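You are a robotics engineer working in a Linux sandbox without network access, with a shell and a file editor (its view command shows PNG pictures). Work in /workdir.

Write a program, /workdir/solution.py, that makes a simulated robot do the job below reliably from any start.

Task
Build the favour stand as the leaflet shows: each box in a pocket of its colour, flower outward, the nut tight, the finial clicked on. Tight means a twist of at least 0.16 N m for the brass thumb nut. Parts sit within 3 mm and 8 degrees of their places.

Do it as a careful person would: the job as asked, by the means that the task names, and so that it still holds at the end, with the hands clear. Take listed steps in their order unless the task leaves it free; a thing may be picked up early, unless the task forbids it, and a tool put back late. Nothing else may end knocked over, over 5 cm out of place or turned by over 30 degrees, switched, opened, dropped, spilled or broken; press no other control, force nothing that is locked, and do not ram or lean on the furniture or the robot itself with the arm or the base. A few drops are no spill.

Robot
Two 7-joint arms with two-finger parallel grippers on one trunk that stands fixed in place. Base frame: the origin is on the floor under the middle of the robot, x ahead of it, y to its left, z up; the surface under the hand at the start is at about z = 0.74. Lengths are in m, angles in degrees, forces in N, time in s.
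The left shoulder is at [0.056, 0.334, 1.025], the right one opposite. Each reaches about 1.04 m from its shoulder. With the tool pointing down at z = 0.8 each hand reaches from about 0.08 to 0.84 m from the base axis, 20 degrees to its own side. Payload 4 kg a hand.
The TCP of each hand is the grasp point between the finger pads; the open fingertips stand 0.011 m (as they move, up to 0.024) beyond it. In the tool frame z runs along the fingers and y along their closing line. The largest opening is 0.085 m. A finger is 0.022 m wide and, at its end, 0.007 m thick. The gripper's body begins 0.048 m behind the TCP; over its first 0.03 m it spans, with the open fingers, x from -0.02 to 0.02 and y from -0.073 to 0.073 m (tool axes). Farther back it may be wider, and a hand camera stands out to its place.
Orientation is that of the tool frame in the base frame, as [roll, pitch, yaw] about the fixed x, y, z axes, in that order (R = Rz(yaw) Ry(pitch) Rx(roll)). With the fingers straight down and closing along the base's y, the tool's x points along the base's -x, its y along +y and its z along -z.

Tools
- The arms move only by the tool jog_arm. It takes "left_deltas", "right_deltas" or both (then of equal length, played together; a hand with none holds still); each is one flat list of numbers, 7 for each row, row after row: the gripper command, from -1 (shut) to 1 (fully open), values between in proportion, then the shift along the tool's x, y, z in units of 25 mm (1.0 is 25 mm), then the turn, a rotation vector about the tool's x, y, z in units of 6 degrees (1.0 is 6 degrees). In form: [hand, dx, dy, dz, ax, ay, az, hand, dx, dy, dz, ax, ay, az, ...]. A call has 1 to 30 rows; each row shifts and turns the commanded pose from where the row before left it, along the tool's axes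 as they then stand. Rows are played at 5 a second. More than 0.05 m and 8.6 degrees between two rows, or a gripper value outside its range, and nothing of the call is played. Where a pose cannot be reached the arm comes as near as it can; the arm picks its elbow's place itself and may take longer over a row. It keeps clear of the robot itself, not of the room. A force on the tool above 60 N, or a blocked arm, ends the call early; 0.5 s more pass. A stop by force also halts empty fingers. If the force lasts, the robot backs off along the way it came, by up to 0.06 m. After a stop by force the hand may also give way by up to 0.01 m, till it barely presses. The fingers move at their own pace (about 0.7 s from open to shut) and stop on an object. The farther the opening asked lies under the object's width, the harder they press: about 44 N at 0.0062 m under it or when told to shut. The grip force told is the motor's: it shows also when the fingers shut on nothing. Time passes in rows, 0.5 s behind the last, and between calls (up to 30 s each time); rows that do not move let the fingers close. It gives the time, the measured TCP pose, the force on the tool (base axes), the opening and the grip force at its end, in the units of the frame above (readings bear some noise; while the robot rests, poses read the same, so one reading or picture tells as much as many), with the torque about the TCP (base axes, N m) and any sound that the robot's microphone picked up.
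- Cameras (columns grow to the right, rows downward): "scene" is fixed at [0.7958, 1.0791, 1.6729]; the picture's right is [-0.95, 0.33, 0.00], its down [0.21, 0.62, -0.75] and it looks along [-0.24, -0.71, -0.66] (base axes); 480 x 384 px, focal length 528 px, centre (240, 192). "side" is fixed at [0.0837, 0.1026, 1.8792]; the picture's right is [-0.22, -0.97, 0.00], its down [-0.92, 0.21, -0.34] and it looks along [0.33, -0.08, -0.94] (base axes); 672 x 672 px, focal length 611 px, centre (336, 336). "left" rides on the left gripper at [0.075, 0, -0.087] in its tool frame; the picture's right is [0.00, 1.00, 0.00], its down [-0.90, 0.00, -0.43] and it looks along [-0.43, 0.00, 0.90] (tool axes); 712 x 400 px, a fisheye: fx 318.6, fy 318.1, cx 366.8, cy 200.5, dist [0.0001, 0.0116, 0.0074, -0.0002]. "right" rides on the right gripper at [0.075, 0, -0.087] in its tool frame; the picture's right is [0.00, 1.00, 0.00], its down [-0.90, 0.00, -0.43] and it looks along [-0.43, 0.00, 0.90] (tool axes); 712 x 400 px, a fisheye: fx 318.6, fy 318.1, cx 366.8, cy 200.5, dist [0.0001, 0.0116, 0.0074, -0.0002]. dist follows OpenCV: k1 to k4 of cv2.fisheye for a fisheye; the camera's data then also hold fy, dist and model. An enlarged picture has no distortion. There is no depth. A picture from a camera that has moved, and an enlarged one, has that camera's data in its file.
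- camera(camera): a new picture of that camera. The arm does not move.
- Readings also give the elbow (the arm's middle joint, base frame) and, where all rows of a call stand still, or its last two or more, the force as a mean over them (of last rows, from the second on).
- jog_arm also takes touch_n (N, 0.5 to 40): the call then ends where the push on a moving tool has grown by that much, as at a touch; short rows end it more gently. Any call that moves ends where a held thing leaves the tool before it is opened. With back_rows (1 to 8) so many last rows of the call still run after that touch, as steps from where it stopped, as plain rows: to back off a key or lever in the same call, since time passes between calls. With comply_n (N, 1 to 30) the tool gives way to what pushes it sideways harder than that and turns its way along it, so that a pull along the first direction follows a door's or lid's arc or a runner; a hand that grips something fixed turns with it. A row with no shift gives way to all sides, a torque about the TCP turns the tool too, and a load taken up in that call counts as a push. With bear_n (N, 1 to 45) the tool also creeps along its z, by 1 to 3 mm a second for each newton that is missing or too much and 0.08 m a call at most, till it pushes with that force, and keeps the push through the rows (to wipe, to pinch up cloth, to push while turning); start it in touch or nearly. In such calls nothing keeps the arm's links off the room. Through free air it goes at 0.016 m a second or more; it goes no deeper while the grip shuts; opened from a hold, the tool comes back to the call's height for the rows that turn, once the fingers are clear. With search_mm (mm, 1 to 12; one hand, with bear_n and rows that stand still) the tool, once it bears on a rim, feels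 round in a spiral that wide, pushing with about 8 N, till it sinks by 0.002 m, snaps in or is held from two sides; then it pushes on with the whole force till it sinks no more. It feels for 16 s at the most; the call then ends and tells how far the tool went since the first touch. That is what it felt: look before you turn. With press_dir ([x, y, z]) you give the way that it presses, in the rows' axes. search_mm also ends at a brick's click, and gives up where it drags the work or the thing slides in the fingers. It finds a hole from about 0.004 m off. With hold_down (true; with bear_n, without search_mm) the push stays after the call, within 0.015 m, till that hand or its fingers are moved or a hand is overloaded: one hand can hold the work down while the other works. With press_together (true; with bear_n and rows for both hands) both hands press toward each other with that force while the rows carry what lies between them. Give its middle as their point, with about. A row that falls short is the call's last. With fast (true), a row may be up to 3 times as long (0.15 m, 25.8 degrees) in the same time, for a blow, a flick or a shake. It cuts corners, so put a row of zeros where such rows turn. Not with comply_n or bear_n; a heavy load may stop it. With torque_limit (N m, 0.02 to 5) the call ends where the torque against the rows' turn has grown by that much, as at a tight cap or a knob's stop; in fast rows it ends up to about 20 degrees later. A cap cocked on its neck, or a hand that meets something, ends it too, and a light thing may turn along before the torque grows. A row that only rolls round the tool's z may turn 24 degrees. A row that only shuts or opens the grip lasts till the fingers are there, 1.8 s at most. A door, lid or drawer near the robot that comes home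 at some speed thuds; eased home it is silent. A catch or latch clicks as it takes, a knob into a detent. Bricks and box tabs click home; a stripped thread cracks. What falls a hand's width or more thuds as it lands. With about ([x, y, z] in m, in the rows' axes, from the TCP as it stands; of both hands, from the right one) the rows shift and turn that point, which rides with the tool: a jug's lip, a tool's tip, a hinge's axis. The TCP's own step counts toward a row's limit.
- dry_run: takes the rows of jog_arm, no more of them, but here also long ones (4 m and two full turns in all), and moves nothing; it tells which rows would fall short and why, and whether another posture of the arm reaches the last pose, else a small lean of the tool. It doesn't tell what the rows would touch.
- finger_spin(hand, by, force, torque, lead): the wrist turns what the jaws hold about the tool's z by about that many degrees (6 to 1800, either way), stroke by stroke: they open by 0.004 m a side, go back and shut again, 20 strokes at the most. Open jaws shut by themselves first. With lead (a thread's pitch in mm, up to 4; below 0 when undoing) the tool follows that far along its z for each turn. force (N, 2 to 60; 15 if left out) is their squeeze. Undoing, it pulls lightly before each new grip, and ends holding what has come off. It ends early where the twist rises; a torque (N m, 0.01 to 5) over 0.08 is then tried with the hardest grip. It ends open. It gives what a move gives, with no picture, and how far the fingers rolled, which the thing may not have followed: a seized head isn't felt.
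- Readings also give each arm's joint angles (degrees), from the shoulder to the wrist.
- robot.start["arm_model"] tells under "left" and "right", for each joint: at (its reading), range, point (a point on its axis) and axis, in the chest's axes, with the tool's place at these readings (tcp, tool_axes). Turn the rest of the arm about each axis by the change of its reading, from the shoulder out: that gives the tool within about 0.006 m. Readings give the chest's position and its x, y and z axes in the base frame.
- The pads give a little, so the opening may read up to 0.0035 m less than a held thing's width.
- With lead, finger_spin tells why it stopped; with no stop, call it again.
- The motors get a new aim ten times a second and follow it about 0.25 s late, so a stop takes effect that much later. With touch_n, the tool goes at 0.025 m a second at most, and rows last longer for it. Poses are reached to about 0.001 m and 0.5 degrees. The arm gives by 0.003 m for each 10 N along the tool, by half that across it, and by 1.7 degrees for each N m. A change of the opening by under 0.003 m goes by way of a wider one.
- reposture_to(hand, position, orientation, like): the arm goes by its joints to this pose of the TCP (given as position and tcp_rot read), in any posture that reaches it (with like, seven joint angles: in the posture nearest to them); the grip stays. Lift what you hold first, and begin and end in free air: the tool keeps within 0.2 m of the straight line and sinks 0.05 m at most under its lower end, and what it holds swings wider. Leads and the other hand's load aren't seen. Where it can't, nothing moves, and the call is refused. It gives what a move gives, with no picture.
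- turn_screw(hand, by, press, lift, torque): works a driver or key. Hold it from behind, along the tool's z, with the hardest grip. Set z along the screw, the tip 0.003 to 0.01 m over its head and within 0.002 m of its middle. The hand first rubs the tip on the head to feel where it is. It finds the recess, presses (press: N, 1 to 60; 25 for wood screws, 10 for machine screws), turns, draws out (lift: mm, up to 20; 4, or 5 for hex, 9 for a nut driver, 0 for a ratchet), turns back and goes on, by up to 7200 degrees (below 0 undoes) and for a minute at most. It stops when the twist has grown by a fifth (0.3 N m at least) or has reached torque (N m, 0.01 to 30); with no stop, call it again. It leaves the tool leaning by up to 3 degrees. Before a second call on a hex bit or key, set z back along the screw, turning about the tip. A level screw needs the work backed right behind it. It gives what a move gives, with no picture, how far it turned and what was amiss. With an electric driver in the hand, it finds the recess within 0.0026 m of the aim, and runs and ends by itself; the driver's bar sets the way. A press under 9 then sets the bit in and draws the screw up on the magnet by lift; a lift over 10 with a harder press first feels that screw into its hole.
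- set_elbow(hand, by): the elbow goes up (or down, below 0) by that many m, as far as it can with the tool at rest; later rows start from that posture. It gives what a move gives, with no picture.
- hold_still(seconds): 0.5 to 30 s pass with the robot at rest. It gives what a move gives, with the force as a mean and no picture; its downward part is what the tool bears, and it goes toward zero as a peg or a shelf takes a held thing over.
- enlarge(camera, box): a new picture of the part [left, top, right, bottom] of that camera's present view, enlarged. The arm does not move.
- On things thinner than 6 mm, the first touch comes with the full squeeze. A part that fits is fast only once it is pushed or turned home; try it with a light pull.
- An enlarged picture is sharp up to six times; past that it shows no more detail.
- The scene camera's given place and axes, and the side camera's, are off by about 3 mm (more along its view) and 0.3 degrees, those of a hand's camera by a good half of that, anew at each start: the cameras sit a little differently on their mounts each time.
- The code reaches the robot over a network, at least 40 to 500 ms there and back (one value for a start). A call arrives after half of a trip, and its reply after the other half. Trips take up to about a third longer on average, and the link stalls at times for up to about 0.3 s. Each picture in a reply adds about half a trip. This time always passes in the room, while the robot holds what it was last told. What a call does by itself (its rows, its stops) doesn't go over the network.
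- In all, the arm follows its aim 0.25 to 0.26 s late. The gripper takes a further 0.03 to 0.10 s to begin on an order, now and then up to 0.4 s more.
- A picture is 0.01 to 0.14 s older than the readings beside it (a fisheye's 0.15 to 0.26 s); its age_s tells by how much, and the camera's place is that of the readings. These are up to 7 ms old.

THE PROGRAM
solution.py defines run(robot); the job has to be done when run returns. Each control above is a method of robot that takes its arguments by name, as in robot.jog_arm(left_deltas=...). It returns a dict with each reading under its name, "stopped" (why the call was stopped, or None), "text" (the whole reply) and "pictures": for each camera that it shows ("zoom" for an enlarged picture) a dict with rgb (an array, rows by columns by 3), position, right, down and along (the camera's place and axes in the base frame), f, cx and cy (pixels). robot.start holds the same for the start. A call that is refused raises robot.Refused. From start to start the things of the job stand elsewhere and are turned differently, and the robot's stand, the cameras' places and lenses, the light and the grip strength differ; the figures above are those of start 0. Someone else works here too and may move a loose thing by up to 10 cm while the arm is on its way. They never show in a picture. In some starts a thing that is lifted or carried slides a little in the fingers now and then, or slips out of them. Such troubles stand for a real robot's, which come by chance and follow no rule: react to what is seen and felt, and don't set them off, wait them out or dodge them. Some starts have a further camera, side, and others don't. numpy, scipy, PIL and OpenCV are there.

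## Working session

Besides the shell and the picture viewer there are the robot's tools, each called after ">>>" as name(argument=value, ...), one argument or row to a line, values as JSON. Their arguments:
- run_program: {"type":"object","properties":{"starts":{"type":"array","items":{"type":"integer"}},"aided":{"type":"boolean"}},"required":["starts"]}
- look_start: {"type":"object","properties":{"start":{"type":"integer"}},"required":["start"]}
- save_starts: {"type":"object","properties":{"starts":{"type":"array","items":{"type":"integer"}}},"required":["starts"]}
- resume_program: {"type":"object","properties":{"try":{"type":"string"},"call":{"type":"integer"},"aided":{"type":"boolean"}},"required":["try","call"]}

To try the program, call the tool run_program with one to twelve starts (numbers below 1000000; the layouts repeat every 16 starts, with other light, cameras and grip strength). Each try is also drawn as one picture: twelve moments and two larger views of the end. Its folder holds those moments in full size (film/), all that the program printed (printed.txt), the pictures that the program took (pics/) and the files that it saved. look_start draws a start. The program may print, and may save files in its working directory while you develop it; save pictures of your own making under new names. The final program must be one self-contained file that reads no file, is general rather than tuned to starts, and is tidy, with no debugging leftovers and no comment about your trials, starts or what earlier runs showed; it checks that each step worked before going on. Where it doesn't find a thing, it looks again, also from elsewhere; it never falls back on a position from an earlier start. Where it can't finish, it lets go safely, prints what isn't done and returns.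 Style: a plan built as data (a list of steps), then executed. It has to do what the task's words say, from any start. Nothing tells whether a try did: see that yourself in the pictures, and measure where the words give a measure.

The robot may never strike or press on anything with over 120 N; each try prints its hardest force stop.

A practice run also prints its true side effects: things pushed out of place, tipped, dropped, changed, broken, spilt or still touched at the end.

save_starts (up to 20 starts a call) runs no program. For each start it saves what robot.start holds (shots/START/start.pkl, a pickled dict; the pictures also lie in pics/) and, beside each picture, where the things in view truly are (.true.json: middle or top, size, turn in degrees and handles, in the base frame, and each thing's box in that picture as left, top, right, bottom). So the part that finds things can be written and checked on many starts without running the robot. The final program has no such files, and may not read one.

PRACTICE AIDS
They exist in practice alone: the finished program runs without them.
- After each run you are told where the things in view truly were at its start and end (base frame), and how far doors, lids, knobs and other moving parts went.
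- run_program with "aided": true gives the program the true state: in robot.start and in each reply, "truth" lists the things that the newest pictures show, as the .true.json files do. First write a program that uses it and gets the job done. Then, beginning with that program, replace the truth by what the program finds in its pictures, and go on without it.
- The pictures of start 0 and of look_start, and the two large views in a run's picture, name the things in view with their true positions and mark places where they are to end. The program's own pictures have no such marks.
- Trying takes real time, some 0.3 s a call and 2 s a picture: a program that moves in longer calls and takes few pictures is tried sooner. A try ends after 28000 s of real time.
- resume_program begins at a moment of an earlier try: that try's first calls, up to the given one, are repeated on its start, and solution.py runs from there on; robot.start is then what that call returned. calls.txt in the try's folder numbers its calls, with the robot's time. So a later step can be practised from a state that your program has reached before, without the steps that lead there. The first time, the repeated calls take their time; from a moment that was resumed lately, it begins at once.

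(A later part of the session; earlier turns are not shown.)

```bash
cd /workdir; cat src/50_planning.py src/40_arm.py
```

```text
# ---------------------------------------------------------------------------- planning

BACK_OFF = shift(z=-0.06)  # along the tool, before a grasp and after letting go
Reach = namedtuple("Reach", "cost pose joints")


def gaps(points, solids, within=0.04):
    """For sets of points (sets, points, 3): how far each set keeps from each solid, up to a limit."""
    middles = (points.min(1) + points.max(1)) / 2
    radii = norm(points - middles[:, None], axis=2).max(1)
    found = np.full((len(points), len(solids)), within)
    for index, solid in enumerate(solids):
        near = solid.distance(middles) < radii + within
        if near.any():
            found[near, index] = solid.distance(points[near]).min(1).clip(max=within)
    return found


def placed(poses, points):
    return points @ poses[:, :3, :3].transpose(0, 2, 1) + poses[:, None, :3, 3]


def crowding(room, least, ample):
    """The cost of having only so much room to each solid."""
    return np.where(room.min(1) < least, np.inf, 10 * (ramp(-room, -ample, -least) ** 2).sum(1))


def reach(arm, poses, opening, solids, near=None):
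    """The best posture in which to arrive at the first pose and glide through the others."""
    options = [arm.postures(pose) for pose in poses]
    if not all(options):
        return None
    joints, elbows, costs = map(np.array, zip(*options))
    cost = np.where(abs(joints - joints[0]).max(axis=(0, 2)) < 50, costs.max(0), np.inf)
    if cost.min() == np.inf:
        return None
    cost += crowding(gaps(placed(np.array(poses), hand_skin(opening)), solids), 0.0015, 0.012).max()
    if cost.min() == np.inf:
        return None
    limbs = np.hstack([arm.limbs(pose, own[:len(SWIVELS)]) for pose, own in zip(poses, elbows)])
    cost += np.tile(crowding(gaps(limbs, solids, 0.12) - LIMB_RADIUS, 0.012, 0.06), 4)
    cost += abs(joints[0] - (arm.joints if near is None else near)).max(1) / 60
    best = cost.argmin()
    return Reach(cost[best], poses[0], joints[0, best]) if cost[best] < np.inf else None


def cheapest(options):
    return min(filter(None, options), key=lambda option: option.cost, default=None)


def detours(arm, goal):
    """Postures above the way from the present one to the goal."""
    anchors = np.linspace(arm.joints, goal, 3)
    for anchor, pose in zip(anchors, arm.forward(anchors)[0]):
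        homeward = unit((arm.shoulder - pose[:3, 3]) * [1, 1, 0])
        for rise, pull in itertools.product((0.05, 0.12, 0.2), (0, 0.07, 0.18)):
            above = frame(homeward * pull + [0, 0, rise]) @ pose
            options = arm.postures(above)
            if options and options[2].min() < np.inf:
                joints, _, cost = options
                yield joints[np.argmin(cost + abs(joints - anchor).max(1) / 10)]


def route(arm, goal, solids):
    """Postures through which the arm gets to the goal with room to spare; the goal comes last."""
    skin, stops = arm.skin, [arm.joints, goal, *detours(arm, goal)]

    def room_along(path):
        poses, elbows = arm.forward(path)
        hand = gaps(placed(poses, skin), solids).min(1)
        limbs = gaps(arm.limbs(poses, elbows), solids, 0.1).min(1) - LIMB_RADIUS
        return poses[:, :3, 3], np.minimum(hand, limbs)

    ends, room_at_ends = room_along(stops[:2])

    @lru_cache(maxsize=None)
    def is_free(a, b, margin):
        sweep = abs(stops[a] - stops[b]) @ [1, 1, 0.7, 0.7, 0.4, 0.4, 0.15]
        places, room = room_along(np.linspace(stops[a], stops[b], int(sweep / 2) + 3))
        eased = room_at_ends - 0.4 * abs(room_at_ends) + 0.15 * norm(places[:, None] - ends, axis=2)
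        return np.all(room >= np.minimum(margin, eased.min(1)))

    def seconds(way):
        return sum(1 + abs(stops[a] - stops[b]).max() / 20 for a, b in zip(way, way[1:]))

    ways = sorted(((0, *between, 1) for count in range(3)
                   for between in itertools.permutations(range(2, len(stops)), count)), key=seconds)
    for margin, way in itertools.product((0.025, 0.01), ways):
        legs = list(zip(way, way[1:]))
        if all(is_free(a, b, margin) for a, b in [legs[0], legs[-1], *legs[1:-1]]):
            return [stops[index] for index in way[1:]]
    raise Surprise(f"the {arm.name} arm has no free way")


# A pick turns the thing's frame by a symmetry, then grasps it with the fingers opened so far.
Pick = namedtuple("Pick", "cost arm thing symmetry grasp opening reach")
Place = namedtuple("Place", "cost target reach")


def plan_pick(arm, thing, grasp, solids):
    kind, options = thing.kind, []
    for flip, yaw in itertools.product(kind.flips, kind.turns):
        tool = thing.pose @ flip @ yaw @ grasp.pose
        if tool[2, 2] > -0.3:
            continue
        for spare, cost in ((0.016, 0), (0.008, 5)):
            opening = round(grasp.width + spare, 3)
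            way = reach(arm, [tool @ BACK_OFF, tool, shift(z=0.06) @ tool], opening, solids)
            if way:
                options.append(Pick(way.cost + cost + grasp.cost, arm, thing, flip @ yaw, grasp, opening, way))
                if way.cost < 5:
                    break
    return cheapest(options)


def plan_lay(arm, hold, width, target, solids):
    """A way to lay a held part on the board; the last bit of it is left to touch."""
    return plan_place(arm, hold, width, [shift(z=0.004) @ target], 0.055, solids)


def plan_place(arm, hold, width, targets, rise, solids):
    """The best of the targets on which to set down, from rise above it, a part held like this."""
    options = []
    for target in targets:
        tool = target @ inv(hold)
        if tool[2, 2] < -0.3:
            poses = [shift(z=rise) @ tool, tool, shift(z=rise / 2) @ tool, tool @ BACK_OFF]
            way = reach(arm, poses, round(width + 0.01, 3), solids)
            options.append(way and Place(way.cost, target, way))
    return cheapest(options)


# ---------------------------------------------------------------------------- the arms

UPPER_ARM, FOREARM, HAND = 0.4207, 0.3144, 0.3095
LIMB_RADIUS = 0.052
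JOINT_SIGNS = {"left": np.array([-1, 1, 1, 1, 1, 1, 1]), "right": np.array([1, 1, -1, 1, -1, 1, -1])}
SWIVELS = np.arange(-45, 46, 15)  # of the elbow, about the line from the shoulder to the wrist


def ball_joint(rotations):
    """Both sets of z, y, z angles that give the rotations."""
    first = np.degrees(np.column_stack([np.arctan2(rotations[:, 1, 2], rotations[:, 0, 2]),
                                        np.arccos(rotations[:, 2, 2].clip(-1, 1)),
                                        np.arctan2(rotations[:, 2, 1], -rotations[:, 2, 0])]))
    return first, first * [1, -1, 1] + [180, 0, 180]


class Link:
    """The robot, with its latest readings."""

    def __init__(self, robot):
        self.robot, self.readings = robot, dict(robot.start)
        self.clicks = 0  # how many have been heard

    def call(self, control, **arguments):
        reply = getattr(self.robot, control)(**arguments)
        self.readings.update(reply)
        self.clicks += "snap" in str(reply.get("heard"))
        return reply


class Arm:
    def __init__(self, link, name):
        self.link, self.name, self.side = link, name, 1 if name == "left" else -1
        start, model = link.readings, link.readings["arm_model"][name]
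        chest = frame(start["chest position"], np.transpose(start["chest axes"]))
        self.zero, self.limits = np.array(model["at"]), np.array(model["range"])
        self.pivots, self.axes = apply(chest, model["point"]), unit(model["axis"] @ chest[:3, :3].T)
        self.tool = chest @ frame(model["tcp"], np.transpose(model["tool_axes"]))
        self.shoulder = np.append(self.pivots[0, :2], self.pivots[1, 2])
        self.opening = min(self.read("gripper_width"), OPEN)
        self.load, self.hold = None, None  # the thing in the hand, and its pose in the tool's frame
        self.aim = self.pose  # the commanded pose, from which rows start
        self.parked = False
        self.camera = Camera()
        self.first_view = self.view(start["pictures"][name])
        self.lens = inv(self.pose) @ self.first_view.given

    # -- state

    def read(self, name):
        return self.link.readings[f"{self.name}_{name}"]

    @property
    def pose(self):
        rotation = Rotation.from_euler("xyz", self.read("tcp_rot"), degrees=True)
        return frame(self.read("position"), rotation.as_matrix())

    @property
    def joints(self):
        return np.array(self.read("joint angles"))

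    @property
    def width(self):
        return round(min(self.read("gripper_width"), OPEN), 3)

    @property
    def gripping(self):
        return self.read("gripper_force") > 2.5

    @property
    def skin(self):
        """Points on the hand and its load, in the tool's frame."""
        load = [apply(self.hold, self.load.kind.skin)] if self.load else []
        return np.vstack([hand_skin(self.width)] + load)

    @property
    def solids(self):
        """The room that it takes up."""
        pose = self.pose
        bends = [self.shoulder, self.read("elbow"), apply(pose, (0, 0, -HAND)), apply(pose, (0, 0, -0.1))]
        ball = LIMB_RADIUS * unit(np.array([c for c in itertools.product((-1, 0, 1), repeat=3) if any(c)]))
        limbs = [Solid(np.vstack([a + ball, b + ball])) for a, b in zip(bends, bends[1:])]
        return limbs + [Solid(apply(pose, self.skin))]

    # -- kinematics

    def forward(self, joints):
        """The tool's poses and the elbow's places for rows of joint angles."""
        chain = [np.eye(4)]
        for pivot, axis, change in zip(self.pivots, self.axes, (np.array(joints) - self.zero).T):
            step = np.tile(np.eye(4), (len(change), 1, 1))
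            step[:, :3, :3] = Rotation.from_rotvec(np.outer(change, axis), degrees=True).as_matrix()
            step[:, :3, 3] = pivot - step[:, :3, :3] @ pivot
            chain.append(chain[-1] @ step)
        return chain[-1] @ self.tool, (chain[3] @ [*self.pivots[3], 1])[:, :3]

    def postures(self, pose):
        """Joint angles that about reach a pose, with their elbows and how awkward they are."""
        span = apply(pose, (0, 0, -HAND)) - self.shoulder
        length, along = norm(span), unit(span)
        if not 0.26 < length < 0.726:
            return None
        up = unit([0, 0, 1] - along[2] * along)
        ahead = (UPPER_ARM ** 2 + length ** 2 - FOREARM ** 2) / (2 * length)
        swivels = np.radians(SWIVELS)[:, None]
        out = np.cos(swivels) * up + np.sin(swivels) * np.cross(up, along) * self.side
        elbows = ahead * along + np.sqrt(UPPER_ARM ** 2 - ahead ** 2) * out
        upper, lower = unit(elbows), unit(span - elbows)
        hinge = unit(np.cross(upper, lower))
        upper_axes, lower_axes = (np.stack([np.cross(hinge, limb), hinge, limb], axis=2)
                                  for limb in (upper, lower))
        bend = np.full((len(SWIVELS), 1), angle(upper[0], lower[0]))
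        wrists = ball_joint(lower_axes.transpose(0, 2, 1) @ pose[:3, :3] * [-1, -1, 1])
        joints = np.vstack([np.hstack([shoulder, bend, wrist])
                            for shoulder in ball_joint(upper_axes) for wrist in wrists])
        joints = ((joints + 180) % 360 - 180) * JOINT_SIGNS[self.name]
        slack = np.minimum(joints - self.limits[:, 0], self.limits[:, 1] - joints)
        cost = (np.tile(SWIVELS, 4) / 20) ** 2 + 6 * ramp(length, 0.68, 0.726) ** 2
        cost += 8 * (ramp(-slack, -18, -4) ** 2).sum(1) + 10 * ramp(-abs(joints[:, 5]), -30, -10) ** 2
        cost += 3 * ramp(abs(joints[:, [2, 4]]), 80, 140).sum(1)
        cost[(slack.min(1) < 4) | (abs(joints[:, 5]) < 10)] = np.inf
        return joints, np.tile(elbows, (4, 1)) + self.shoulder, cost

    def exact(self, joints, pose):
        """The joint angles next to the given ones that reach the pose exactly."""
        for _ in range(4):
            poses = self.forward(joints + np.vstack([np.zeros(7), np.eye(7) * 0.1]))[0]
            errors = np.array([[*(pose[:3, 3] - near[:3, 3]) * 200, *rotation_between(near, pose)]
                               for near in poses])
            slope = (errors[0] - errors[1:]) / 0.1
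            joints = joints + slope @ np.linalg.solve(slope.T @ slope + 1e-3 * np.eye(6), errors[0])
        return joints.clip(self.limits[:, 0] + 1, self.limits[:, 1] - 1)

    def limbs(self, poses, elbows):
        """The middles of balls of LIMB_RADIUS that fill the arm."""
        wrists, palms = (np.broadcast_to(poses[..., :3, 3] - back * poses[..., :3, 2], elbows.shape)
                         for back in (HAND, 0.17))
        return np.concatenate([np.linspace(0.6 * self.shoulder + 0.4 * elbows, elbows, 6, axis=1),
                               np.linspace(elbows, wrists, 7, axis=1),
                               np.linspace(wrists, palms, 5, axis=1)], axis=1)

    # -- motion

    def act(self, control, aim=None, **arguments):
        """Runs a control that should end at the aim, and notices if the load has gone."""
        self.parked = False
        reply = self.link.call(control, **arguments)
        arrived = aim is not None and not reply["stopped"] and norm((aim - self.pose)[:3, 3]) < 0.003
        self.aim = aim if arrived else self.pose
        if self.load:
            self.load.pose = self.pose @ self.hold
            if not self.gripping:
                name, self.load = self.load.kind.name, None
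                raise Surprise(f"the {name} has left the fingers")
        return reply

    def jog(self, rows, **guard):
        """Plays rows of a shift and a turn in the tool's axes; gives the last reply."""
        command = float(np.clip(2 * self.opening / OPEN - 1, -1, 1))
        for first in range(0, len(rows), 30):
            aim, deltas = self.aim, []
            for row in np.array(rows[first:first + 30], float):
                aim = aim @ twist([*row[:3], *np.radians(row[3:])])
                deltas += [command, *(row / [0.025, 0.025, 0.025, 6, 6, 6]).tolist()]
            reply = self.act("jog_arm", None if "bear_n" in guard else aim,
                             **{f"{self.name}_deltas": deltas}, **guard)
            if reply["stopped"]:
                break
        return reply

    def glide(self, pose, slow=0.0, **guard):
        """Moves in a straight line, over the last part of it slowly; gives the last reply."""
        start = self.aim
        move, spin = pose[:3, 3] - start[:3, 3], rotation_between(start, pose)
        length = max(norm(move), 1e-6)
        slow = min(slow, length)
        quick = int(np.ceil(max((length - slow) / 0.02, norm(spin) / 5 * (slow < length))))
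        shares = np.append(np.linspace(0, 1 - slow / length, quick + 1),
                           np.linspace(1 - slow / length, 1, int(np.ceil(slow / 0.002)) + 1)[1:])
        rows = []
        for done, more in zip(shares, np.diff(shares)):
            axes = start[:3, :3] @ Rotation.from_rotvec(spin * done, degrees=True).as_matrix()
            rows.append([*(move @ axes) * more, *spin * more])
        return self.jog(rows + [np.zeros(6)], **guard)

    def feel_in(self, force):
        """Bears down with the load and feels round for the way in."""
        self.jog(np.zeros((4, 6)), bear_n=force, search_mm=3, press_dir=(-self.pose[2, :3]).tolist())

    def grip(self, opening):
        self.opening = opening
        self.jog(np.zeros((1, 6)))

    def torque(self):
        """The torque on the tool about the upright, as a mean."""
        return np.mean([self.act("hold_still", self.aim, seconds=0.5)[f"{self.name}_ft_torque"][2]
                        for _ in range(3)])

    def try_twist(self, wanted):
        """Grips the nut and turns it in tiny steps till it resists with the wanted torque; gives that."""
        if self.joints[6] * JOINT_SIGNS[self.name][6] > 150:  # the wrist is near its stop
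            self.jog([[0, 0, 0, 0, 0, -15]] * 2)
        self.grip(0)
        for _ in range(12):
            self.jog([[0, 0, 0, 0, 0, 0.3]])
            if (torque := self.torque()) >= wanted:
                break
        return torque

    def swing(self, joints, pose=None):
        """Goes straight in joint space, in parts that the robot is sure to accept."""
        path = np.linspace(self.joints, joints, 9)
        poses = self.forward(path)[0]
        places = poses[:, :3, 3]
        bulge = norm(places - np.linspace(places[0], places[-1], 9), axis=1).max()
        if bulge > 0.12 or places[:, 2].min() < places[[0, -1], 2].min() - 0.03:
            self.swing(path[4])
            self.swing(joints, pose)
            return
        pose = poses[-1] if pose is None else pose
        orientation = Rotation.from_matrix(pose[:3, :3]).as_euler("xyz", degrees=True)
        try:
            stopped = self.act("reposture_to", pose, hand=self.name, position=pose[:3, 3].tolist(),
                               orientation=orientation.tolist(), like=joints.tolist())["stopped"]
        except self.link.robot.Refused:
            if abs(joints - self.joints).max() > 40:
                self.swing(path[4])
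                self.swing(joints, pose)
                return
            stopped = any(self.glide(on)["stopped"] for on in (*poses[1:-1], pose))
        if stopped or norm(self.pose[:3, 3] - pose[:3, 3]) > 0.01:
            raise Surprise(f"the {self.name} arm was stopped on its way")

    # -- pictures

    def view(self, picture):
        gap = self.width + 0.005 * bool(self.load)  # the pads do not hide the sides that they touch
        return View(picture, self.camera, [solid.at(self.pose) for solid in fingers(gap)])

    def look(self, centre=None, radius=None):
        """A new picture: the whole view, or enlarged round a point."""
        if centre is None:
            return self.view(self.link.call("camera", camera=self.name)["pictures"][self.name])
        wide = self.first_view
        seen_at_first = apply(wide.pose @ inv(self.pose @ self.lens), centre)
        half = min(radius / wide.pixel_size(seen_at_first), wide.size[1] / 2 - 1)
        middle = wide.project(seen_at_first).clip(half, wide.size - half)
        box = np.append(middle - half, middle + half).clip(0, np.tile(wide.size, 2)).tolist()
        return self.view(self.link.call("enlarge", camera=self.name, box=box)["pictures"]["zoom"])
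```

```bash
cd /workdir; cat src/10_frames.py src/20_parts.py
```

```text
"""Builds the favour stand as its leaflet shows.

The hand cameras survey the table, and models of the parts are fitted to the pictures. For each
step of PLAN a planner picks a part, an arm and a grasp that are free of collisions. The part is
looked at before it is gripped, in the hand and once it is seated; whatever turns out otherwise
than expected is looked for and done again.

Lengths are in metres and angles in degrees; a pose is a 4 x 4 matrix in the robot's base frame.
"""
import itertools
from collections import namedtuple
from dataclasses import dataclass
from functools import lru_cache
from operator import itemgetter

import cv2
import numpy as np
from numpy.linalg import inv, norm
from scipy.ndimage import maximum_filter
from scipy.spatial import ConvexHull
from scipy.spatial.transform import Rotation


class Surprise(Exception):
    """Things are not as they were believed to be: look again and retry."""


class Unfinished(Exception):
    """The job cannot be carried on."""


# ---------------------------------------------------------------------------- geometry

def unit(vectors):
    return vectors / (norm(vectors, axis=-1, keepdims=True) + 1e-12)


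def ramp(values, low, high):
    return np.clip((values - low) / (high - low), 0, 1)


def frame(position=(0, 0, 0), rotation=np.eye(3)):
    pose = np.eye(4)
    pose[:3, :3], pose[:3, 3] = rotation, position
    return pose


def shift(x=0.0, y=0.0, z=0.0):
    return frame((x, y, z))


def turn(axis, degrees):
    return frame(rotation=Rotation.from_euler(axis, degrees, degrees=True).as_matrix())


def twist(step):
    """The pose for a shift and a rotation vector (in radians)."""
    return frame(step[:3], Rotation.from_rotvec(step[3:6]).as_matrix())


def apply(pose, points):
    return np.asarray(points) @ pose[:3, :3].T + pose[:3, 3]


def angle(a, b):
    return np.degrees(np.arccos(np.clip(np.dot(unit(a), unit(b)), -1, 1)))


def rotation_between(a, b):
    """The rotation vector, in degrees and in the axes of pose a, that turns it into pose b."""
    return Rotation.from_matrix(a[:3, :3].T @ b[:3, :3]).as_rotvec(degrees=True)


def circle(radius, z, count=24):
    around = np.arange(count) * 2 * np.pi / count
    return np.column_stack([radius * np.cos(around), radius * np.sin(around), np.full(count, z)])


class Solid:
    """A convex body, given by its corners."""

    def __init__(self, corners, planes=None):
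        self.corners = np.asarray(corners, float)
        if planes is None:
            planes = np.unique(ConvexHull(self.corners).equations.round(6), axis=0)
        self.planes = planes
        self.centre = (self.corners.min(0) + self.corners.max(0)) / 2
        self.half = self.corners.max(0) - self.centre
        self.radius = norm(self.corners - self.centre, axis=1).max()

    def at(self, pose):
        normals = self.planes[:, :3] @ pose[:3, :3].T
        offsets = self.planes[:, 3] - normals @ pose[:3, 3]
        return Solid(apply(pose, self.corners), np.column_stack([normals, offsets]))

    def distance(self, points):
        """At least how far the points lie outside."""
        to_faces = (points @ self.planes[:, :3].T + self.planes[:, 3]).max(-1)
        to_bounds = norm((abs(points - self.centre) - self.half).clip(min=0), axis=-1)
        return np.where(to_faces > 0, np.maximum(to_faces, to_bounds), to_faces)

    def hides(self, eye, points, margin):
        """Which of the points it hides from the eye, if it is grown by the margin."""
        rate = (points - eye) @ self.planes[:, :3].T + 1e-12
        crossing = (margin - self.planes[:, 3] - self.planes[:, :3] @ eye) / rate
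        enter = np.where(rate < 0, crossing, 0).max(-1).clip(min=0)
        return enter < np.where(rate > 0, crossing, 1).min(-1).clip(max=1)

    def skin(self, spacing=0.012):
        """Points spread over the surface."""
        points = []
        for a, b, c in self.corners[ConvexHull(self.corners).simplices]:
            n = int(np.ceil(max(norm(b - a), norm(c - a), norm(c - b)) / spacing * 2))
            points += [a + (i * (b - a) + j * (c - a)) / n
                       for i in range(n + 1) for j in range(n + 1 - i)]
        points = np.array(points)
        kept = np.unique(np.round(points / spacing), axis=0, return_index=True)[1]
        return np.vstack([self.corners, points[kept]])


def block(x, y, z):
    return Solid(list(itertools.product(x, y, z)))


def lathe(*profile, count=24):
    """A body of revolution from (radius, height) pairs."""
    return Solid(np.vstack([circle(radius, z, count) for radius, z in profile]))


# ---------------------------------------------------------------------------- the gripper

DOWN = np.diag([-1.0, 1, -1, 1])
OPEN = 0.085


def fingertip(opening):
    """How far the fingertips stand beyond the TCP."""
    return np.sqrt(0.057 ** 2 - (opening / 2 - 0.0055) ** 2) - 0.033


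@lru_cache(maxsize=None)
def fingers(opening):
    half, tip = opening / 2, fingertip(opening)
    knuckle = block((-0.014, 0.014), (half, half + 0.033), (tip - 0.055, tip - 0.041))
    links = block((-0.02, 0.02), (0.01, half + 0.031), (-0.09, -0.07))
    finger = [block((-0.011, 0.011), (half, half + 0.007), (tip - 0.041, tip)),
              block((-0.0075, 0.0075), (half, half + 0.014), (tip - 0.041, tip - 0.007)),
              Solid(np.vstack([knuckle.corners, links.corners]))]
    palm = block((-0.02, 0.02), (-0.042, 0.042), (-0.095, -0.048))
    return finger + [solid.at(turn("z", 180)) for solid in finger] + [palm]


@lru_cache(maxsize=None)
def hand_skin(opening):
    housings = [lathe((0.04, -0.16), (0.04, -0.095), count=12),
                block((-0.056, -0.03), (-0.016, 0.016), (-0.123, -0.08)),
                block((0.03, 0.098), (-0.014, 0.014), (-0.125, -0.082)),
                block((0.03, 0.08), (-0.046, 0.046), (-0.175, -0.138))]
    return np.vstack([solid.skin() for solid in fingers(opening) + housings])


# The tool's pose in the part's frame, the part's width there, and how little the grasp is liked.
Grasp = namedtuple("Grasp", "pose width cost")


def grasp(point, beyond, width, pitch, side=np.eye(4), cost=0.0):
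    """A grasp from above whose fingertips end that far beyond a point of the part.

    A positive pitch brings the camera over the part; side turns the whole grasp.
    """
    approach = shift(*point) @ side @ DOWN @ turn("y", pitch)
    return Grasp(approach @ shift(z=beyond - fingertip(width)), width, cost)


# ---------------------------------------------------------------------------- the parts

# Points on edges that a camera can see, with each edge's direction and its outer side.
# On the inner side the picture shows the given colour.
Edges = namedtuple("Edges", "colour points tangents outward")


def only(edges, chosen):
    return Edges(edges.colour, *(array[chosen] for array in edges[1:]))


def outline(colour, solid, eye, count=28):
    rays = solid.corners - eye
    axis = unit(solid.centre - eye)
    across = np.linalg.svd(axis[None])[2][1:]
    flat = (rays @ across.T) / (rays @ axis)[:, None]
    hull = cv2.convexHull(flat.astype(np.float32) * 1000, returnPoints=False).ravel()
    hull = np.append(hull, hull[0])
    run = np.append(0, np.cumsum(norm(np.diff(flat[hull], axis=0), axis=1)))
    place = np.interp((np.arange(count) + 0.5) / count * run[-1], run, np.arange(len(run)))
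    side, part = place.astype(int), place[:, None] % 1
    first, last = solid.corners[hull[side]], solid.corners[hull[side + 1]]
    points = first + part * (last - first)
    return Edges(colour, points, unit(last - first), points - solid.centre)


def rim(colour, radius, z, count=20):
    """The edge of a hole, with the colour round it."""
    inward = -circle(1, 0, count)
    return Edges(colour, circle(radius, z, count), np.cross([0, 0, 1], inward), inward)


def rectangle(colour, pose, half, eye, lip=(0, 0)):
    """The edges of a flat rectangle, or of a lip (out, up) round it where that hides them."""
    eye, sides = apply(inv(pose), eye), []
    for index, outward in enumerate(circle(1, 0, 4)):
        tangent, reach = np.cross([0, 0, 1], outward), half[index % 2]
        middle = outward * reach
        if (eye @ outward - reach) * lip[1] > eye[2] * lip[0]:
            middle = outward * (reach + lip[0]) + [0, 0, lip[1]]
        sides += [(middle + tangent * half[1 - index % 2] * along, tangent, outward)
                  for along in (-0.6, -0.2, 0.2, 0.6)]
    points, tangents, outward = np.array(sides).transpose(1, 0, 2) @ pose[:3, :3].T
    return Edges(colour, points + pose[:3, 3], tangents, outward)


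def yaws(step):
    return [turn("z", degrees) for degrees in range(0, 360, step)]


class Kind:
    """A kind of part. Its frame has the origin under its middle and z up, as it is built in."""

    turns = [np.eye(4)]  # turns about its z that leave it the same
    flips = [np.eye(4)]  # other turns that leave it the same
    rests = [np.eye(4)]  # the ways in which it can lie, the best first
    rough_grasps = []    # good enough to move it about, but not to seat it
    squeeze = 0.01       # how far under its width the fingers are sent
    is_round = False

    def __init__(self, name, colour, solids):
        self.name, self.colour, self.solids = name, colour, solids
        self.patches = [(colour, solid) for solid in solids]
        self.skin = np.vstack([solid.skin() for solid in solids])
        self.height = self.skin[:, 2].max()
        self.middle = np.array([0, 0, self.height / 2])
        self.radius = norm(self.skin - self.middle, axis=1).max()

    def edges(self, eye):
        found = []
        for solid in self.solids:
            edges = outline(self.colour, solid, eye)
            free = np.ones(len(edges.points), bool)
            for other in self.solids:
                if other is not solid:
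                    free &= ~other.hides(eye, 2 * edges.points - eye, 0.0005)
            found.append(only(edges, free))
        return found


class Box(Kind):
    """A prism whose ridge runs along y; its flower is on the slope that faces x."""

    squeeze = 0.0033
    rests = [np.eye(4), turn("y", 110), turn("x", 90)]
    flower = shift(0.0085, 0, 0.023) @ turn("y", 70)
    lip = block((-0.0195, 0.0195), (-0.0255, 0.0255), (0, 0.0035))

    def __init__(self, colour):
        corners = [(x * sign, y, z) for x, z in ((0.017, 0), (0.0003, 0.046))
                   for sign in (-1, 1) for y in (-0.023, 0.023)]
        super().__init__(f"{colour} box", colour, [Solid(corners)])
        self.grasps = [grasp((0, 0, 0.023), 0.009, 0.046, pitch, side, abs(pitch) / 10)
                       for side in yaws(180)
                       for pitch in (0, 7, -7, 11, -11, 15, -15, 23, -23, 33, -33, 45)]
        self.grasps += [grasp((0, 0, 0.0135), 0, 0.046, pitch, side, 8)
                        for side in yaws(180) for pitch in (-70, -55, 55, 70)]
        # Across the slopes, where the fingertips' lowest corners touch.
        self.rough_grasps = [grasp((0, 0, 0.008 + 0.008 * abs(np.sin(np.radians(pitch)))), 0,
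                                   0.0282 + 0.002 * abs(np.sin(np.radians(pitch))), pitch, side, 12)
                             for side in yaws(90)[1::2] for pitch in (0, 20, -20, 35, -35, 50, -50)]


class Tube(Kind):
    turns, is_round, squeeze = yaws(20), True, 0.0045
    rests = [np.eye(4), turn("y", 90)]
    bore, chamfer = 0.00925, 0.001

    def __init__(self, name, length):
        super().__init__(name, "wood", [lathe((0.016, 0), (0.016, length), count=32)])
        self.flips = [np.eye(4), shift(z=length) @ turn("y", 180)]
        # With the first grasp the camera looks down the bore.
        self.grasps = [grasp((0, 0, length - 0.012), beyond, 0.032, pitch, cost=cost)
                       for pitch, beyond, cost in ((41, 0.011, 0), (62, 0.006, 4), (0, 0.011, 6))]

    def edges(self, eye):
        found = super().edges(eye)
        near, far = sorted((self.chamfer, self.height - self.chamfer), key=lambda z: abs(z - eye[2]))
        if unit(eye - [0, 0, near])[2] * np.sign(near - far) > 0.25:
            mouth, way_out = rim("wood", self.bore, near), rim("dark", self.bore, far, 32)
            rays = way_out.points - eye
            at_mouth = eye + rays * (near - eye[2]) / rays[:, 2:]
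            found += [mouth, only(way_out, norm(at_mouth[:, :2], axis=1) < self.bore - 0.001)]
        return found


class Nut(Kind):
    turns, is_round = yaws(30), True
    flips = [np.eye(4), shift(z=0.01) @ turn("y", 180)]
    rests = [np.eye(4), turn("y", 90) @ turn("z", 15)]

    def __init__(self):
        super().__init__("nut", "brass", [lathe((0.0148, 0), (0.0153, 0.0006), (0.0153, 0.0094),
                                                (0.0148, 0.01), count=12)])
        self.grasps = [grasp((0, 0, tip), 0, 0.0296, pitch, turn("z", 15), pitch / 4)
                       for tip, pitch in ((0.0025, 0), (0.0065, 22))]

    def edges(self, eye):
        """Seen steeply its sides mirror what is round them, and only the end face stands out."""
        end, edge = (self.height, self.height - 0.0005) if eye[2] > self.middle[2] else (0, 0.0005)
        bore = rim("brass", 0.0039, end, 12)
        if norm(eye[:2]) - 0.015 > 0.445 * abs(eye[2] - self.middle[2]):
            return super().edges(eye) + [bore]
        outward = apply(turn("z", 15), circle(1, 0, 12)).repeat(2, axis=0)
        along = np.cross([0, 0, 1], outward)
        points = 0.0148 * outward + along * np.tile([[-0.002], [0.002]], (12, 1)) + [0, 0, edge]
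        return [Edges("brass", points, along, outward), bore]


class Finial(Kind):
    turns, is_round = yaws(20), True
    rests = [np.eye(4), turn("y", 80), turn("y", 110), turn("y", 150)]

    def __init__(self):
        neck = lathe((0.0088, 0), (0.0088, 0.012))
        head = lathe((0.0095, 0.011), (0.0127, 0.0155), (0.0128, 0.023), (0.008, 0.0275),
                     (0.002, 0.0305))
        super().__init__("finial", "pink", [neck, head])
        self.grasps = [grasp((0, 0, 0.019), beyond, 0.025, pitch, cost=pitch / 8)
                       for pitch, beyond in ((0, 0.009), (22, 0.007), (45, 0.004), (62, 0.003))]


class Plate(Kind):
    """A white disc with a ring of coloured pockets."""

    turns = yaws(90)

    def __init__(self, name, colours, ring, floor, solids):
        super().__init__(name, "white", solids)
        self.floor = floor
        self.pockets = [(colour, yaw @ shift(ring, 0, floor))
                        for colour, yaw in zip(colours, yaws(360 // len(colours)))]
        patch = block((-0.017, 0.017), (-0.023, 0.023), (-0.0005, 0))
        self.patches = [(colour, patch.at(pose)) for colour, pose in self.pockets]

    def edges(self, eye):
        return [rectangle(colour, pose, (0.017, 0.023), eye, lip=(0.0015, 0.0035))
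                for colour, pose in self.pockets]


class Tier(Plate):
    def __init__(self):
        hub = lathe((0.015, 0), (0.015, 0.026))
        super().__init__("upper tier", ["pink"] * 4, 0.056, 0.006,
                         [lathe((0.084, 0), (0.084, 0.006)), hub])
        self.grasps = [grasp((0, 0, 0.019), 0.003, 0.03, pitch, side, abs(pitch - 38) / 5)
                       for pitch in (38, 0) for side in yaws(15)[:6]]


BLUE, MINT, PINK = Box("blue"), Box("mint"), Box("pink")
PILLAR, COLLAR = Tube("long pillar", 0.075), Tube("short collar", 0.04)
TIER, NUT, FINIAL = Tier(), Nut(), Finial()
SHOULDER, STUD_TOP = 0.152, 0.1805  # heights on the base's rod
BASE = Plate("base", ["blue", "mint"] * 4, 0.103, 0.014,
             [lathe((0.131, 0), (0.131, 0.014)), block((-0.006, 0.006), (-0.006, 0.006), (0, STUD_TOP))])
KIT = {BASE: 1, TIER: 1, BLUE: 4, MINT: 4, PINK: 4, FINIAL: 1, NUT: 1, PILLAR: 1, COLLAR: 1}


@dataclass(eq=False)
class Thing:
    """A part as it is believed to lie."""

    kind: Kind
    pose: np.ndarray
    built: bool = False

    @property
    def middle(self):
        return apply(self.pose, self.kind.middle)

    @property
    def solids(self):
        return [solid.at(self.pose) for solid in self.kind.solids]

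    @property
    def screen(self):
        """What hides some of its own edges: a plate's rod or hub, or the lip of a box's pocket."""
        if isinstance(self.kind, Plate):
            return self.solids[1:]
        return [Box.lip.at(self.pose)] if self.built and isinstance(self.kind, Box) else []
```

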